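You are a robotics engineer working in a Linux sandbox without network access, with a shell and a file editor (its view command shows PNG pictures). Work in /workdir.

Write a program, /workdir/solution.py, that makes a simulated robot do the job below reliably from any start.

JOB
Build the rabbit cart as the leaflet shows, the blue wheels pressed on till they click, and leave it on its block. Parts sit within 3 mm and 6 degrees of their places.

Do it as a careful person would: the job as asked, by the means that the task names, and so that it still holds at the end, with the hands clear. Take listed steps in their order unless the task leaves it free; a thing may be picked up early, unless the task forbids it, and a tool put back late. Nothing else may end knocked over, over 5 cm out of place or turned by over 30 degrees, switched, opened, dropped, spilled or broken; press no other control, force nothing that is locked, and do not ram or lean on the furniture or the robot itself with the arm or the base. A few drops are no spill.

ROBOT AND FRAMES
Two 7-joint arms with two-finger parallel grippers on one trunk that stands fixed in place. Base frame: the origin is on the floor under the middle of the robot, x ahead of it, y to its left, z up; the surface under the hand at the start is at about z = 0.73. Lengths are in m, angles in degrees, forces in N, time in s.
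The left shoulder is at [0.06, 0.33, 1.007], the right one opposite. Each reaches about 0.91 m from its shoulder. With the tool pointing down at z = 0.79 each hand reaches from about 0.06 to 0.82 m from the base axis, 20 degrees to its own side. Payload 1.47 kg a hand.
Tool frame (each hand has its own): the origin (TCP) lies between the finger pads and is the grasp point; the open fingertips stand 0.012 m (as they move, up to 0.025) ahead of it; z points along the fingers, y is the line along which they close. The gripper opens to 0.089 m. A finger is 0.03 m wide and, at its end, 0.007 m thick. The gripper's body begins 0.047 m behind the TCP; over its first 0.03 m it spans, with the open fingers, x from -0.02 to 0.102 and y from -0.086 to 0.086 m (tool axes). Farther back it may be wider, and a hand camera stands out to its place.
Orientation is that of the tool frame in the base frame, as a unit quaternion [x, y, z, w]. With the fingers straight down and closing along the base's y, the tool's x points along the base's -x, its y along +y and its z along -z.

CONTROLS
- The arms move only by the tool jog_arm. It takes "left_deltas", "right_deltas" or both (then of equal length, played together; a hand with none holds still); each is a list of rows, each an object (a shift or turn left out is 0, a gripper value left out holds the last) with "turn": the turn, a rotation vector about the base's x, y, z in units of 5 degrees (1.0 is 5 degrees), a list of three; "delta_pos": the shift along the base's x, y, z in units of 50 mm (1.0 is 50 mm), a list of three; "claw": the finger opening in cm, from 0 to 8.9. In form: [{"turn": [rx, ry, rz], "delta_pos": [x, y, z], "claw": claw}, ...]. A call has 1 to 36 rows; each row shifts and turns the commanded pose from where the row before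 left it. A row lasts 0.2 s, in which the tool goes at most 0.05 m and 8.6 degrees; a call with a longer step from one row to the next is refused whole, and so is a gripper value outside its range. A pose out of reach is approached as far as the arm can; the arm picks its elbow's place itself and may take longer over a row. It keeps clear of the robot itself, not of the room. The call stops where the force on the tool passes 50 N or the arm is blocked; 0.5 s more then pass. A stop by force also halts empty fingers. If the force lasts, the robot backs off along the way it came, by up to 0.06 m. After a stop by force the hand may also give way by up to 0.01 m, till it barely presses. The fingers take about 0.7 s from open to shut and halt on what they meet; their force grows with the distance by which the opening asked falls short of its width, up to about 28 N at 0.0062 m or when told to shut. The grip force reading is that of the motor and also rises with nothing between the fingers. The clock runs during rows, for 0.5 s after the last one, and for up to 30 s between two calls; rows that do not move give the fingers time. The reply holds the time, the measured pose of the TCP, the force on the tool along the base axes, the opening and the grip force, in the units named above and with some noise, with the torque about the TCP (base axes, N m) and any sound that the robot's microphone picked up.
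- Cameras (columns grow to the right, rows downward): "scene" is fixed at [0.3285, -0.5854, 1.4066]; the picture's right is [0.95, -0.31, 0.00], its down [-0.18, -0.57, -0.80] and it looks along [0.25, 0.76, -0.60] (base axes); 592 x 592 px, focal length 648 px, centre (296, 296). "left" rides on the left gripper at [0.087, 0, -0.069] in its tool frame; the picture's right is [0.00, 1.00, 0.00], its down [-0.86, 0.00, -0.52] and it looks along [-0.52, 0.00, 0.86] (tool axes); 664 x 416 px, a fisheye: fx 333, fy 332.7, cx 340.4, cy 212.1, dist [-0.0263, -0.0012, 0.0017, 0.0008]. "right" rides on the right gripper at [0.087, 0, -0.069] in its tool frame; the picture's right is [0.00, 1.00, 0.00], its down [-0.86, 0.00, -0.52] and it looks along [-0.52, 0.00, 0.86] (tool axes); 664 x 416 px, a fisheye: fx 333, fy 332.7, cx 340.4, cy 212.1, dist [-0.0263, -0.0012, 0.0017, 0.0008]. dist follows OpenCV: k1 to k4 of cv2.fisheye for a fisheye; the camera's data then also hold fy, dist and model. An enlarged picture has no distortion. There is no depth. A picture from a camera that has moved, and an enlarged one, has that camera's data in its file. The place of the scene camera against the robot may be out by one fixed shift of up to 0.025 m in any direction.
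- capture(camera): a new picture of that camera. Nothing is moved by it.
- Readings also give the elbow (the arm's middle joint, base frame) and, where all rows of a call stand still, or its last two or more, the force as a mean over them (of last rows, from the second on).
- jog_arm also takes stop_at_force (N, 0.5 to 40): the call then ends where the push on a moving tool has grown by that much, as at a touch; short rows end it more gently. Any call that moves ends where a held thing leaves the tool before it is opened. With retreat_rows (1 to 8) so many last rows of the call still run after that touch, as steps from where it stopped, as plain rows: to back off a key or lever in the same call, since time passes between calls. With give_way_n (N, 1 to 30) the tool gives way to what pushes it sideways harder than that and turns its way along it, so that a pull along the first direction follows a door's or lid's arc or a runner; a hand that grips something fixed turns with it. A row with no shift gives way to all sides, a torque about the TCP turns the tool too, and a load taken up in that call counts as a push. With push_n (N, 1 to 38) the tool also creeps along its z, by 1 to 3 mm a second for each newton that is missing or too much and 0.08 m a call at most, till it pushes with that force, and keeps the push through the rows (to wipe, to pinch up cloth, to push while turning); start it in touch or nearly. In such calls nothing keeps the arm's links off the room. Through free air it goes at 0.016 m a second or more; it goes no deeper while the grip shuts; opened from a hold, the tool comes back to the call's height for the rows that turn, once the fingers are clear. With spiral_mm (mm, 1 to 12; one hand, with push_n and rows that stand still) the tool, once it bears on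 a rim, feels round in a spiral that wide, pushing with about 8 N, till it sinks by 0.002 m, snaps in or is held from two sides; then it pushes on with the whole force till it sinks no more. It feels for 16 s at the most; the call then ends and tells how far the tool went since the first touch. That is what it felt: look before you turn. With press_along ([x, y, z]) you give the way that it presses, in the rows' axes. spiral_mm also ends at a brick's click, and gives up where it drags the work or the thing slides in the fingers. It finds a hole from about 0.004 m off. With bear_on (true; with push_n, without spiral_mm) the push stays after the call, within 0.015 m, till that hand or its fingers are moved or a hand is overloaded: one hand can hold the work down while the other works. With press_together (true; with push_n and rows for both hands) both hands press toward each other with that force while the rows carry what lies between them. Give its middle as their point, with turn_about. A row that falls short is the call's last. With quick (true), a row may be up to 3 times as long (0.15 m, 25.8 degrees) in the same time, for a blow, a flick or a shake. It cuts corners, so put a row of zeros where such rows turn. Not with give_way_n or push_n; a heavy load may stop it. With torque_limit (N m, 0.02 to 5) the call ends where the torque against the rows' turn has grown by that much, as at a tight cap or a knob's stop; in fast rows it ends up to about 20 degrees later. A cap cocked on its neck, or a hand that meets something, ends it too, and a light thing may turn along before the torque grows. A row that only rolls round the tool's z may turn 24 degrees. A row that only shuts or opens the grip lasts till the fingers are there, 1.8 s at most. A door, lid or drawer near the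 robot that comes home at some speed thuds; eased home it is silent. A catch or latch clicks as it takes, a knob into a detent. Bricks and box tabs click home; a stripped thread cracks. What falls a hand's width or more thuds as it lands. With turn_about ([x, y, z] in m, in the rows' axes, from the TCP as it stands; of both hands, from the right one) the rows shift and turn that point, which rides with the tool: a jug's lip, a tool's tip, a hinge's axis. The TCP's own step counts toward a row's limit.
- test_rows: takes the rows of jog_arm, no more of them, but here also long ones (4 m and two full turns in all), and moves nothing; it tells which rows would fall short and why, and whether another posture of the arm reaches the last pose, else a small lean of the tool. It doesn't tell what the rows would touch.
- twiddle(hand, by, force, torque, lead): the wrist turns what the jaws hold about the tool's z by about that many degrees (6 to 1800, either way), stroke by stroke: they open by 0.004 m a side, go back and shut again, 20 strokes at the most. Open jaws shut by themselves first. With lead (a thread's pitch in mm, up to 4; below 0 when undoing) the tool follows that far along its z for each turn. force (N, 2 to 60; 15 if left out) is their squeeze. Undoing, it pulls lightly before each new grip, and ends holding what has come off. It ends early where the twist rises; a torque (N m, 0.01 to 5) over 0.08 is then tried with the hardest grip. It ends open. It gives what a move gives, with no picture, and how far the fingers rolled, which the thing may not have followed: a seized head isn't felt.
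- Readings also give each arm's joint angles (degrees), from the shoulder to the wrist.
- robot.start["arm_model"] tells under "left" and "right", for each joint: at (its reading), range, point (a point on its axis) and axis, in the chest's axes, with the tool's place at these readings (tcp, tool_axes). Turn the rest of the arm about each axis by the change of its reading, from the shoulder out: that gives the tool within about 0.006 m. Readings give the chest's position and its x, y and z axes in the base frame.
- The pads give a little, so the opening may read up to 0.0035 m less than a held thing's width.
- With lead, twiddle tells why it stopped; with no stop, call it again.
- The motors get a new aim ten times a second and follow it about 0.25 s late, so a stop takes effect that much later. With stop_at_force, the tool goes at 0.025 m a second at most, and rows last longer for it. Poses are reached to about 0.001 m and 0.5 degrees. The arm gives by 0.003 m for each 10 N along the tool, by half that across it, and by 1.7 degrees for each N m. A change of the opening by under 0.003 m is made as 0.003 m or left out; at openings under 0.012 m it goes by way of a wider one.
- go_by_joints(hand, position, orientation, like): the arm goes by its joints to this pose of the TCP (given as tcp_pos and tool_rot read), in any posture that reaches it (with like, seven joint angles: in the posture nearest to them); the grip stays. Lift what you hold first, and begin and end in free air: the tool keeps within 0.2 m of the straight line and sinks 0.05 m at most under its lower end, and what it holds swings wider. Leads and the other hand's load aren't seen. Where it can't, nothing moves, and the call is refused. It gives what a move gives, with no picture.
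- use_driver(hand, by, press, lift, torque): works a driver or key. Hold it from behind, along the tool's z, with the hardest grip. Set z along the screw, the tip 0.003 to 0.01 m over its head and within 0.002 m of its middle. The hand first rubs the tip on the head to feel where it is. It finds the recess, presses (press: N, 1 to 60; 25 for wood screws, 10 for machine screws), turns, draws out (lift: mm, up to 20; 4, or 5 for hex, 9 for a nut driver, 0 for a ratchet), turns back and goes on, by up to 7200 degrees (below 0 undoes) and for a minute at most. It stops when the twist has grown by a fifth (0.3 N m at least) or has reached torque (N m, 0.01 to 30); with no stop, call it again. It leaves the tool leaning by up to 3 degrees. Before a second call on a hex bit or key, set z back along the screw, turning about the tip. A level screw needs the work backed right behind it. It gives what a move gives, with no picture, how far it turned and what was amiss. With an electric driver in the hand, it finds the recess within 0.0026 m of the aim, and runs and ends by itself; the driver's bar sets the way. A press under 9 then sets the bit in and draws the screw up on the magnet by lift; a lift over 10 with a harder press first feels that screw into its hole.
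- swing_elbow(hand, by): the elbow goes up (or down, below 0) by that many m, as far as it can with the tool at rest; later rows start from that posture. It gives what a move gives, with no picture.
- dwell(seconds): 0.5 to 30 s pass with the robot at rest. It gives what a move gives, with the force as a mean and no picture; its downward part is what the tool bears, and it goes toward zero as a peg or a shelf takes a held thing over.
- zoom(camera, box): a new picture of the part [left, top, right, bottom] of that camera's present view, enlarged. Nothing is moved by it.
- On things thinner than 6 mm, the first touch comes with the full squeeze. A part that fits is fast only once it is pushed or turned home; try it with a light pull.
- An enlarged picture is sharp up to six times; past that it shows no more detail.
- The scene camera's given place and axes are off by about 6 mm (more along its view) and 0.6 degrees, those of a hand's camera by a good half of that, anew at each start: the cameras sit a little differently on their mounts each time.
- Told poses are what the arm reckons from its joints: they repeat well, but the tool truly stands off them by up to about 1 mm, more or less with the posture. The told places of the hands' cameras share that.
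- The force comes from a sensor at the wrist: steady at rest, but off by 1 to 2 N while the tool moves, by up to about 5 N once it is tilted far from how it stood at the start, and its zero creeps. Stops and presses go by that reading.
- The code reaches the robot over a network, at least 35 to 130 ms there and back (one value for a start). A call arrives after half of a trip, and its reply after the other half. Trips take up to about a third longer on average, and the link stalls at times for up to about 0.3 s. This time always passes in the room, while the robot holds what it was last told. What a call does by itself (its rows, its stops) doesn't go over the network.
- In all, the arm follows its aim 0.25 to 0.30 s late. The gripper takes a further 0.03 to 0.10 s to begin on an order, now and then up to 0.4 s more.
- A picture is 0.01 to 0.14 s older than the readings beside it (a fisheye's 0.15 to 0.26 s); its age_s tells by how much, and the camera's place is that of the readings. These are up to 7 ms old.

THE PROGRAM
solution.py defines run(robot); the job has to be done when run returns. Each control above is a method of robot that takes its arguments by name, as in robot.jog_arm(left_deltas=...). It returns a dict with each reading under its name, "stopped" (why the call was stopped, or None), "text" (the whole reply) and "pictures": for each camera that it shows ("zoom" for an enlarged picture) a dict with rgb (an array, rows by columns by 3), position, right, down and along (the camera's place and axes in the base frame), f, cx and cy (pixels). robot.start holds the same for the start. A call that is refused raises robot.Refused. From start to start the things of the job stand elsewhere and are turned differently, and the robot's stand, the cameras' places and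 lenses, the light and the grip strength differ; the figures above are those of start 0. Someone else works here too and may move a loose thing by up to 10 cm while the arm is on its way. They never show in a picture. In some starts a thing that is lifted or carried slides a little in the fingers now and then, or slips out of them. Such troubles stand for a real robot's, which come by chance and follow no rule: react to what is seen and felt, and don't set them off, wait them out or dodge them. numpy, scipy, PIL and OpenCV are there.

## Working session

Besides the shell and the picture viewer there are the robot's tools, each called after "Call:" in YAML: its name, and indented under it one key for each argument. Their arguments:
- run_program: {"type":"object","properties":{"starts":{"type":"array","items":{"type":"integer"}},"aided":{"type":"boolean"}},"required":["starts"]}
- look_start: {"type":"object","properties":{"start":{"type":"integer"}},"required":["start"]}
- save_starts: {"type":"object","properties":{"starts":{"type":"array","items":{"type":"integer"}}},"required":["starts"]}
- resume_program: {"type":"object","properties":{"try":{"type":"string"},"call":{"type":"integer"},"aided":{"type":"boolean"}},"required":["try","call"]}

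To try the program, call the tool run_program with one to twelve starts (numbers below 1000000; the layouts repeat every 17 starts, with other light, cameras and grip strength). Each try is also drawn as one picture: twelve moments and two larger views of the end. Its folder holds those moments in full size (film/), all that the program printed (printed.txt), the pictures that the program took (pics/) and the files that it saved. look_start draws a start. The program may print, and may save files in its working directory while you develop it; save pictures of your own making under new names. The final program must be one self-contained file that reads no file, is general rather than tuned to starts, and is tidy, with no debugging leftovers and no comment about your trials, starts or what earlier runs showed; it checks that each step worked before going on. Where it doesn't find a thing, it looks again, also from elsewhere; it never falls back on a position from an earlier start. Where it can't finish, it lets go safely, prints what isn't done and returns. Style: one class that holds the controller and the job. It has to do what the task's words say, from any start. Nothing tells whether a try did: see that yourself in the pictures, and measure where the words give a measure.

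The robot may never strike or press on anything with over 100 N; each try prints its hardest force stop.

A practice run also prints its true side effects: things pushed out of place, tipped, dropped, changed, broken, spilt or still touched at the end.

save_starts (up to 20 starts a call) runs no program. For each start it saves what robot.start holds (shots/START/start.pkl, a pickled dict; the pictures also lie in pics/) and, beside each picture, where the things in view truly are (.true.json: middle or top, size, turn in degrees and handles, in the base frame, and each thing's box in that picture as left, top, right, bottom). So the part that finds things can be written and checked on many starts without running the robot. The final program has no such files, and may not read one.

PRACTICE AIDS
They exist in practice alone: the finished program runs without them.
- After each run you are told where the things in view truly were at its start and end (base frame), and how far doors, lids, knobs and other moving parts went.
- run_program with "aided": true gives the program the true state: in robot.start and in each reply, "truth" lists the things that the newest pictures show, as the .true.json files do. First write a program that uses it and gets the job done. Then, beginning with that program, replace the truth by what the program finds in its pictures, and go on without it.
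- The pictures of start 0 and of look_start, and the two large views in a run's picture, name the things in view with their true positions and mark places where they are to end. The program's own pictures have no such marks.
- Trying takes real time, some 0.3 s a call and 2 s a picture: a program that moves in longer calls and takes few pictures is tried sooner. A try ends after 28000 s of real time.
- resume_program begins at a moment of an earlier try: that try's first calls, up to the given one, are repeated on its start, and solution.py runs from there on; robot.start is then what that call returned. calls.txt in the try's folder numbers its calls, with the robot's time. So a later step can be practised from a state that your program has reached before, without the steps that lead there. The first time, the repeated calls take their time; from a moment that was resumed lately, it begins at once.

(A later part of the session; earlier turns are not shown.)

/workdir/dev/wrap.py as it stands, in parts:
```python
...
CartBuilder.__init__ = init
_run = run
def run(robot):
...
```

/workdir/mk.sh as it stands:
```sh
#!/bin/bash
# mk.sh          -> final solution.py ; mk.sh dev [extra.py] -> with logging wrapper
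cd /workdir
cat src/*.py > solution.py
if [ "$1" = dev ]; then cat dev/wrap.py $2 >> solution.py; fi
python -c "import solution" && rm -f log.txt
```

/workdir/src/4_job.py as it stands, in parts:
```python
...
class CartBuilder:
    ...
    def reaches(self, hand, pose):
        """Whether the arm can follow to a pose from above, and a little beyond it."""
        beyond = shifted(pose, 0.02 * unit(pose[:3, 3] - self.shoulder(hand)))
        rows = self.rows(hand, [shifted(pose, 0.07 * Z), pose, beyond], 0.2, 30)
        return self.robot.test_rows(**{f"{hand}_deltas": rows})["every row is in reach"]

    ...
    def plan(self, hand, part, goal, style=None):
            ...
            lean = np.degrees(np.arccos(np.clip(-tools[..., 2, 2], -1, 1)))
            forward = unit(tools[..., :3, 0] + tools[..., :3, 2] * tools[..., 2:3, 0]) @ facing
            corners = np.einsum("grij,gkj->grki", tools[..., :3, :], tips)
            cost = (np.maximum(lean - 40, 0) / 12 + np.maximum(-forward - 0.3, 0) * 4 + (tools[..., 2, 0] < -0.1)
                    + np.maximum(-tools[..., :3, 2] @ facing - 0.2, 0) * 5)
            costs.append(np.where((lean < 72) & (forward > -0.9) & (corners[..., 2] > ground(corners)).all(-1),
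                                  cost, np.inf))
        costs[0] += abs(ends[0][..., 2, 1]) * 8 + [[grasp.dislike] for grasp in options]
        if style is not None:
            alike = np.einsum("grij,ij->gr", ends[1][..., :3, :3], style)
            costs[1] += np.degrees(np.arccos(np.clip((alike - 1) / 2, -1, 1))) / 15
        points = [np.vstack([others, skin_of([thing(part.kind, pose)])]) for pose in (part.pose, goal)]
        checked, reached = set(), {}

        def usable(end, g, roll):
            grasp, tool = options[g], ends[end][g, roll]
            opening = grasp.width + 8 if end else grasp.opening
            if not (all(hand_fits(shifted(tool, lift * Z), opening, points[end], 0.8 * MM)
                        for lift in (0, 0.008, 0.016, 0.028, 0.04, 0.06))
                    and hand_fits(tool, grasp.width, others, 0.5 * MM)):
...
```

```bash
cd /workdir; python - <<'E'
p='src/4_job.py'; s=open(p).read()
s=s.replace('''        return self.robot.test_rows(**{f"{hand}_deltas": rows})["every row is in reach"]''','''        return "fall short" not in self.robot.test_rows(**{f"{hand}_deltas": rows})["text"]''')
s=s.replace('''        if style is not None:
            alike = np.einsum("grij,ij->gr", ends[1][..., :3, :3], style)
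            costs[1] += np.degrees(np.arccos(np.clip((alike - 1) / 2, -1, 1))) / 15
''','''        for cost, tools, weight in zip(costs, ends, (0.005, 0.07)) if style is not None else ():
            alike = np.einsum("grij,ij->gr", tools[..., :3, :3], style)
            cost += weight * np.degrees(np.arccos(np.clip((alike - 1) / 2, -1, 1)))
''')
open(p,'w').write(s)
E
sed -i 's/^_run = run/ATTEMPTS = 3\n_run = run/' dev/wrap.py; ./mk.sh dev
```

```text
(no output)
```

Call:
run_program:
  starts: [0]

```text
start 0: the program ran to its end; ended at 627 s after 433 calls; force stops 0; side effects: none; picture: runs/020_start0/film.png
truly, at the start (base frame, m): red wheel axle middle [0.51, 0.255, 0.775], turned 90.0 degrees; wooden carrot middle [0.6, -0.19, 0.787], turned -90.0 degrees; red wheel axle middle [0.51, 0.11, 0.775], turned 90.0 degrees; wooden carrot middle [0.675, -0.19, 0.787], turned -90.0 degrees; rabbit driver middle [0.511, -0.145, 0.796], turned -90.0 degrees; blue wheel middle [0.51, -0.011, 0.775], turned -64.0 degrees; blue wheel middle [0.51, -0.076, 0.775], turned -64.0 degrees; cart body middle [0.66, 0.05, 0.798], turned -90.0 degrees; cart board middle [0.615, 0.05, 0.757], turned -90.0 degrees
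truly, at the end (base frame, m): red wheel axle middle [0.614, 0.049, 0.78], turned 146.0 degrees; wooden carrot middle [0.696, 0.035, 0.833], turned -80.0 degrees; red wheel axle middle [0.703, 0.049, 0.78], turned 146.0 degrees; wooden carrot middle [0.696, 0.065, 0.833], turned -90.0 degrees; rabbit driver middle [0.629, 0.05, 0.846], turned -90.0 degrees; blue wheel middle [0.703, 0.003, 0.78], turned 0.0 degrees; blue wheel middle [0.614, 0.003, 0.78], turned 180.0 degrees; cart body middle [0.658, 0.05, 0.798], turned -90.0 degrees; cart board middle [0.615, 0.05, 0.757], turned -90.0 degrees
Looking again: the right hand met something on its way.
Looking again: the wheel has moved.
The rabbit cart is built.
clock 626.5 cpu 118 wall 884 looks 102
```

```bash
cd /workdir; sed -n '46,175p' runs/020_start0/log.txt | cut -c1-210
```

```text
  37.2  park right
  37.2  fetch the rear axle ['left']
  37.2   =plan axle plan axle (51, 1, 310) cost 1.0 pad [ 9.5  0.  17.7] tool [-104.8  122.8   33.1] (h-90 l-40,0) -> (h-90 l-40,0) 0.3s
  37.2   =plan axle plan axle (51, 1, 310) cost 1.0 pad [ 9.5  0.  17.7] tool [-104.9  267.8   33.1] (h-90 l-40,0) -> (h-90 l-40,0) 0.3s
  37.2   pick plan axle (51, 1, 310) cost 1.0 pad [ 9.5  0.  17.7] tool [-104.8  122.8   33.1] (h-90 l-40,0) -> (h-90 l-40,0)
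  69.8    =claw left 64 63.6 0.0s
  72.7    =travel left [-104.8  122.8   78.1](h-90 l-40,0) e [ 0.2 -0.1 -0.5] [-0.  -0.3 -0.2] F [ 2.3 -3.3  0. ]  0.1s
  72.7    look#6 left f555 located [ 0.2 -0.1  0.1]
  72.7    fit axle agree 0.98/239 d [-0.  -0.1 -0.2] [ 0.  -0.5  0. ]
  77.7    =feel True e [ 0.2  0.2 -0.4] [-0.   0.2 -0.2] F [ 2.1 -3.3  0. ]  0.0s
  77.7    =settle e [ 0.2  0.2 -0.4] [-0.   0.2 -0.2] F [ 2.1 -3.3  0. ]  0.0s
  79.4    =claw left 0 50.7 0.0s
  79.4   insert the rear axle ['left']
  79.4    lift
  81.2     look#7 left f413 located [-0.2  0.3 -0.2]
  81.2     fit axle agree 0.97/256 d [ 0.2 -0.6  0.4] [ 0.  -0.1  0. ]
  89.2     =feel True e [ 0.5  0.5 -0.6] [-0.1 -0.1 -0.1] F [ 2.2 -3.1 -0.1]  0.0s
  89.2    =travel left [ 90.2 166.7  37.4](h-90 l-40,0) e [ 0.5  0.5 -0.6] [-0.1 -0.1 -0.1] F [ 2.2 -3.1 -0.1]  0.2s
  89.2     look#8 left f367 located [ 0.1  0.  -0. ]
  89.2     fit axle agree 0.96/228 d [-0.2  0.2 -0. ] [ 0.1  0.1 -0. ]
  89.2     fit body agree 0.96/128 d [-0.1 -0.3  0.5] [-0.5  0.  -0. ]
  89.2    =watch_entry {'gap': 102.69, 'miss': 0.53, 'angle': 0.41} grip [10.6  0.  17.5] [43.8 -0.3 36.9] body [45.1 -0.1  0.2] z[ 0.   0.5 57.3] x[57.3 -0.1 -0. ] 0.6s
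  91.5     =feel True e [0.9 0.  0.2] [-0.   0.   0.1] F [ 2.4 -3.1 -0.1]  0.0s
  92.7     =settle e [-0.2  0.4  0.2] [-0.   0.   0.1] F [ 2.3 -3.3 -0.1]  0.0s
  92.7      look#9 left f362 located [-0.   0.1  0.1]
  92.7      fit axle agree 0.98/223 d [ 0.2 -0.1 -0. ] [-0.  -0.3 -0.1]
  92.7      fit body agree 0.98/229 d [0.1 0.2 0.1] [ 0.2 -0.1  0.1]
  92.7     =watch_entry {'gap': 92.2, 'miss': 0.07, 'angle': 0.25} grip [10.6 -0.1 17.6] [43.8 -0.2 36.9] body [45.2  0.1  0.3] z[-0.   0.3 57.3] x[57.3  0.   0. ] 0.4s
  92.7    =line_up 92 {'gap': 92.2, 'miss': 0.07, 'angle': 0.25} 0.4s
  95.0    =feel True e [-0.4 -0.2 -0.4] [-0.  -0.1 -0.2] F [ 2.2 -3.1 -0.1]  0.0s
  95.0     look#10 left f354 located [ 0.  -0.1 -0. ]
  95.0     fit axle agree 0.98/207 d [-0.3  0.1 -0. ] [-0.2 -0.3  0.2]
  95.0     fit body agree 0.97/326 d [-0.  0.  0.] [ 0.1 -0.1  0.1]
  95.0    =watch_entry {'gap': 79.71, 'miss': 0.7, 'angle': 0.52} grip [10.5  0.2 17.5] [43.9 -0.4 36.8] body [45.2  0.2  0.3] z[-0.1  0.2 57.3] x[57.3  0.2  0.1] 0.4s
  95.0    =line_up 80 {'gap': 79.71, 'miss': 0.7, 'angle': 0.52} 0.0s
  99.5    =feel True e [ 0.3  0.7 -0. ] [-0.1 -0.   0.2] F [ 2.2 -3.1  0.4]  0.0s
  99.5     look#11 left f329 located [ 0.  -0.  -0.2]
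  99.5     fit axle agree 0.95/120 d [ 0.1  0.2 -0. ] [ 0.2 -0.1 -0.2]
  99.5     fit body agree 0.93/743 d [-0.3 -0.1 -0.3] [ 0.2  0.  -0.3]
  99.5    =watch_entry {'gap': 23.29, 'miss': 0.2, 'angle': 0.52} grip [10.4  0.1 17.4] [43.8 -0.1 36.9] body [44.9  0.1 -0. ] z[-0.1  0.  57.3] x[57.3 -0.1  0.1] 0.7s
  99.5    =line_up 22 {'gap': 23.29, 'miss': 0.2, 'angle': 0.52} 0.0s
 101.9    =feel True e [-0.3 -0.6  0.1] [ 0.1  0.1 -0. ] F [ 2.4 -2.9  0.3]  0.0s
 101.9     look#12 left f324 located [-0.  -0.1 -0.1]
 101.9     fit axle agree 0.82/104 d [ 0.1  0.3 -0.5] [-0.4 -0.1 -0.1]
 101.9     fit body agree 0.85/835 d [-0.1  0.   0.1] [-0.   0.1 -0.1]
 101.9    =watch_entry {'gap': 11.61, 'miss': 0.21, 'angle': 0.81} grip [ 9.9 -0.  17.6] [44.  -0.1 36.7] body [44.8  0.1  0.1] z[-0.   0.  57.3] x[57.3 -0.2  0. ] 0.6s
 101.9    =line_up 12 {'gap': 11.61, 'miss': 0.21, 'angle': 0.81} 0.0s
 104.2    =feel True e [0.  0.2 0.2] [0. 0. 0.] F [ 2.3 -3.2  0.2]  0.0s
 104.2     look#13 left f321 located [-0.1  0.1  0.1]
 104.2     fit axle agree 0.89/87 d [-0.3 -0.3 -1.6] [-0.6  0.1 -0. ]
 104.2     fit body agree 0.84/766 d [0.  0.1 0. ] [ 0.1  0.  -0. ]
 104.2    =watch_entry {'gap': 2.95, 'miss': 0.73, 'angle': 1.45} grip [ 9.1  0.2 19.1] [44.4 -0.  36.2] body [44.8  0.2  0.1] z[ 0.  -0.  57.3] x[57.3 -0.2 -0. ] 0.7s
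 104.2    let_go
 106.2     =claw left 59.7 60.0 0.0s
 108.2  park left
 111.8   =travel left [-50. 330. 180.](h-90 l-50,-0) e [-0.6  0.5  0.3] [ 0.1  0.1 -0.1] F [ 3.  -3.8  0. ]  0.1s
 114.0   =claw left 14 14.1 0.0s
 114.0 carry_out the front axle
 114.0  park right
 114.0  fetch the front axle ['left']
 114.0   =plan axle plan axle (51, 1, 310) cost 1.0 pad [ 9.5  0.  17.7] tool [-104.9  267.8   33.1] (h-90 l-40,0) -> (h-90 l-40,0) 0.4s
 114.0   pick plan axle (51, 1, 310) cost 1.0 pad [ 9.5  0.  17.7] tool [-104.9  267.8   33.1] (h-90 l-40,0) -> (h-90 l-40,0)
 116.1    =claw left 64 63.6 0.0s
 118.3    =travel left [-104.9  267.8   78.1](h-90 l-40,0) e [-0.6  0.2 -0.7] [-0.3 -0.1  0.4] F [ 2.2 -3.1  0.1]  0.0s
 118.3    look#14 left f555 located [-0.3 -0.1  0.4]
 118.3    fit axle agree 0.98/239 d [ 0.1 -0.1 -0.1] [-0.2  0.1  0.1]
 123.1    =feel True e [ 0.3 -0.1  0.1] [-0.2  0.5 -0.1] F [ 2.3 -3.1  0.2]  0.0s
 123.1    =settle e [ 0.3 -0.1  0.1] [-0.2  0.5 -0.1] F [ 2.3 -3.1  0.2]  0.0s
 124.9    =claw left 0 51.3 0.0s
 124.9   insert the front axle ['left']
 124.9    lift
 126.7     look#15 left f414 located [ 0.3 -0.1 -0. ]
 126.7     fit axle agree 0.95/257 d [ 0.1 -0.1  0.5] [ 0.1  0.4 -0. ]
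 130.9     =feel True e [-0.9 -0.1 -0.2] [-0.  -0.1  0.1] F [ 2.3 -3.2  0. ]  0.0s
 130.9    =travel left [  0.4 165.9  38.2](h-91 l-40,0) e [-0.9 -0.1 -0.2] [-0.  -0.1  0.1] F [ 2.3 -3.2  0. ]  0.1s
 130.9     look#16 left f366 located [-0.1  0.  -0.1]
 130.9     fit axle agree 0.97/220 d [ 0.3 -0.  -1.1] [ 2.2  0.3 -0.2]
 130.9     fit body agree 0.99/69 d [ 0.  -0.4  0. ] [-0.4 -0.  -0. ]
 130.9    =watch_entry {'gap': 102.17, 'miss': 4.76, 'angle': 2.57} grip [ 9.  -0.3 18.3] [42.3 -0.1 38.6] body [44.8 -0.2  0.1] z[-0.   0.4 57.3] x[57.3 -0.2  0. ] 0.6s
 133.2     =feel True e [ 0.3 -0.6  0.2] [ 0.1  0.1 -0.2] F [ 2.6 -3.2 -0.3]  0.0s
 133.2     =settle e [ 0.3 -0.6  0.2] [ 0.1  0.1 -0.2] F [ 2.6 -3.2 -0.3]  0.0s
 133.2      look#17 left f371 located [ 0.1  0.3 -0.2]
 133.2      fit axle agree 0.97/222 d [-0.1 -0.   0.2] [0.  0.1 0.1]
 133.2      fit body agree 0.99/281 d [0.  0.4 0.3] [ 0.1  0.1 -0.1]
 133.2     =watch_entry {'gap': 91.29, 'miss': 0.4, 'angle': 0.09} grip [ 9.2 -0.1 18.1] [42.3 -0.2 38.6] body [44.8  0.2  0.5] z[ 0.1  0.3 57.3] x[57.3 -0.3 -0.1] 0.6s
 133.2    =line_up 92 {'gap': 91.29, 'miss': 0.4, 'angle': 0.09} 0.6s
 135.6    =feel True e [ 0.6  0.7 -0.1] [0. 0. 0.] F [ 2.5 -3.1 -0.2]  0.0s
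 135.6     look#18 left f364 located [0.1 0.  0.1]
 135.6     fit axle agree 0.96/206 d [-0.1 -0.2 -0.4] [-0.   0.4  0. ]
 135.6     fit body agree 0.96/384 d [ 0.  -0.   0.1] [-0.1  0.  -0. ]
 135.6    =watch_entry {'gap': 80.46, 'miss': 0.95, 'angle': 0.02} grip [ 9.1 -0.1 18.6] [42.3 -0.2 38.6] body [44.8  0.2  0.6] z[ 0.1  0.3 57.3] x[57.3 -0.3 -0.1] 0.6s
 137.5     =feel True e [ 0.4 -0.6  0.2] [-0.   0.1 -0. ] F [ 2.5 -2.9 -0.4]  0.0s
 137.5     =settle e [ 0.4 -0.6  0.2] [-0.   0.1 -0. ] F [ 2.5 -2.9 -0.4]  0.0s
 137.5      look#19 left f367 located [-0.2 -0.2  0.1]
 137.5      fit axle agree 0.96/207 d [ 0.   0.2 -0. ] [ 0.1  0.2 -0. ]
 137.5      fit body agree 0.97/380 d [-0.1 -0.1 -0.1] [ 0.  0. -0.]
 137.5     =watch_entry {'gap': 79.54, 'miss': 0.38, 'angle': 0.04} grip [ 8.9 -0.1 18.4] [42.3 -0.2 38.7] body [44.7  0.1  0.4] z[ 0.1  0.3 57.3] x[57.3 -0.3 -0.1] 0.5s
 137.5    =line_up 80 {'gap': 79.54, 'miss': 0.38, 'angle': 0.04} 0.5s
 142.1    =feel True e [-1.   1.1 -0.4] [0. 0. 0.] F [ 2.4 -3.2 -0.5]  0.0s
 142.1     look#20 left f339 located [ 0.2 -0.4 -0. ]
 142.1     fit axle agree 0.95/121 d [ 0.1  0.3 -0.4] [-0.   0.1  0. ]
 142.1     fit body agree 0.93/682 d [-0.1 -0.3 -0.4] [ 0.3 -0.1  0.4]
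 142.1    =watch_entry {'gap': 23.9, 'miss': 0.5, 'angle': 0.5} grip [ 8.4 -0.2 18.5] [42.3 -0.2 38.6] body [44.7 -0.2 -0. ] z[-0.   0.  57.3] x[57.3  0.1  0. ] 0.7s
 142.1    =line_up 22 {'gap': 23.9, 'miss': 0.5, 'angle': 0.5} 0.0s
 144.4    =feel True e [ 0.6 -0.3 -0.1] [0. 0. 0.] F [ 2.3 -3.2 -0.2]  0.0s
 144.4     look#21 left f335 located [ 0.   0.3 -0.4]
 144.4     fit axle agree 0.96/104 d [-0.5 -0.6  0.1] [-1.4 -0.   0. ]
 144.4     fit body agree 0.84/802 d [ 0.2 -0.   0. ] [-0.  -0.  -0.1]
 144.4    =watch_entry {'gap': 11.32, 'miss': 2.09, 'angle': 1.67} grip [ 8.9  0.3 18.9] [43.2 -0.3 37.6] body [44.8 -0.3  0. ] z[-0.   0.1 57.3] x[57.3 -0.   0. ] 0.6s
 146.4     =feel True e [0.1 0.1 0.2] [-0.1  0.1  0.1] F [ 2.3 -3.3  0.4]  0.0s
 146.4     =settle e [0.1 0.1 0.2] [-0.1  0.1  0.1] F [ 2.3 -3.3  0.4]  0.0s
 146.4      look#22 left f332 located [-0.2  0.   0.3]
 146.4      fit axle agree 0.95/105 d [ 0.5 -0.1 -0.4] [-0.2 -0.   0.2]
 146.4      fit body agree 0.81/817 d [0.  0.1 0. ] [0. 0. 0.]
 146.4     =watch_entry {'gap': 12.01, 'miss': 1.11, 'angle': 0.42} grip [ 8.7 -0.2 19.2] [43.4 -0.4 37.4] body [44.9 -0.2  0. ] z[ 0.   0.1 57.3] x[57.3  0.  -0. ] 0.7s
 148.4     =feel True e [-0.  -0.6  0.7] [ 0.1 -0.2 -0.2] F [ 1.9 -2.5  0.5]  0.0s
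 148.4     =settle e [-0.  -0.6  0.7] [ 0.1 -0.2 -0.2] F [ 1.9 -2.5  0.5]  0.0s
 148.4      look#23 left f333 located [ 0.2 -0.  -0.3]
 148.4      fit axle agree 0.97/103 d [-0.3  0.3  0.4] [ 0.6 -0.1 -0.1]
 148.4      fit body agree 0.82/821 d [-0.9  0.   0.1] [ 0.1 -0.   0. ]
 148.4     =watch_entry {'gap': 11.71, 'miss': 0.52, 'angle': 0.68} grip [ 8.7  0.  18.7] [43.  -0.3 37.9] body [44.  -0.2  0.1] z[-0.  -0.1 57.3] x[57.3  0.   0. ] 0.6s
 148.4    =line_up 12 {'gap': 11.71, 'miss': 0.52, 'angle': 0.68} 1.3s
 150.7    =feel True e [-0.4  0.2 -0.5] [ 0.1 -0.1 -0. ] F [ 2.2 -2.8 -0.1]  0.0s
 150.7     look#24 left f330 located [0.  0.  0.3]
 150.7     fit axle agree 0.83/92 d [ 0.   0.1 -0. ] [ 0.3 -0.1 -0.1]
 150.7     fit body agree 0.83/753 d [ 0.1 -0.  -0. ] [-0.1  0.  -0. ]
 150.7    =watch_entry {'gap': 3.38, 'miss': 1.38, 'angle': 1.12} grip [ 8.6  0.  18.7] [42.8 -0.2 38.1] body [44.1 -0.2  0.1] z[-0.   0.  57.3] x[57.3  0.   0. ] 0.7s
 150.7    let_go
 152.7     =claw left 60.3 60.0 0.0s
 154.7  park left
```

View /workdir/runs/020_start0/film.png

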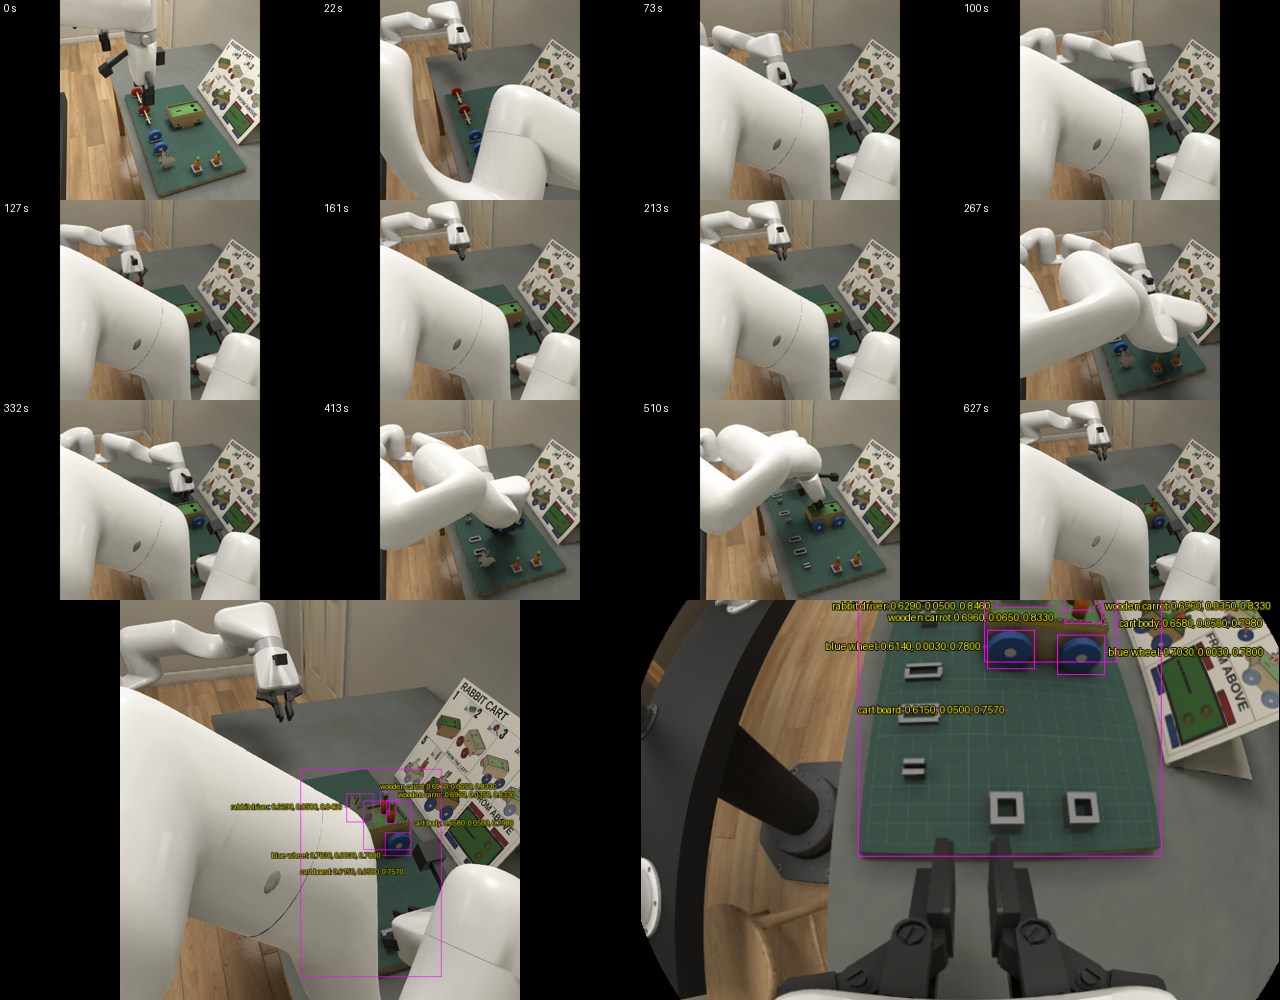

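```bash
cd /workdir && ls && wc -l src/*.py dev/*.py && cat mk.sh && nproc && free -g
```

```text
dev
mk.sh
pics
runs
shots
show_truth.py
solution.py
src
start0
   219 src/1_geometry.py
   314 src/2_vision.py
   134 src/3_plans.py
   672 src/4_job.py
    13 dev/a1.py
    18 dev/a2.py
    22 dev/a3.py
    21 dev/a4.py
   105 dev/base.py
    22 dev/dims.py
    25 dev/e1.py
    25 dev/e10.py
    36 dev/e11.py
    15 dev/e12.py
    18 dev/e13.py
    22 dev/e14.py
    42 dev/e2.py
    20 dev/e3.py
    38 dev/e4.py
    22 dev/e5.py
    12 dev/e6.py
    19 dev/e7.py
    25 dev/e8.py
    27 dev/e9.py
   113 dev/geo.py
    27 dev/ik.py
    15 dev/ik2.py
    10 dev/mosaic.py
    26 dev/off.py
    16 dev/sv.py
     7 dev/t1.py
    14 dev/t2.py
    10 dev/t3.py
    13 dev/t4.py
    30 dev/t5.py
     8 dev/t6.py
    28 dev/t7.py
    10 dev/t8.py
    43 dev/vt.py
    90 dev/wrap.py
     8 dev/x1.py
  2354 total
#!/bin/bash
# mk.sh          -> final solution.py ; mk.sh dev [extra.py] -> with logging wrapper
cd /workdir
cat src/*.py > solution.py
if [ "$1" = dev ]; then cat dev/wrap.py $2 >> solution.py; fi
python -c "import solution" && rm -f log.txt
2
               total        used        free      shared  buff/cache   available
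Mem:               3           0           3           0           0           3
Swap:              0           0           0
```

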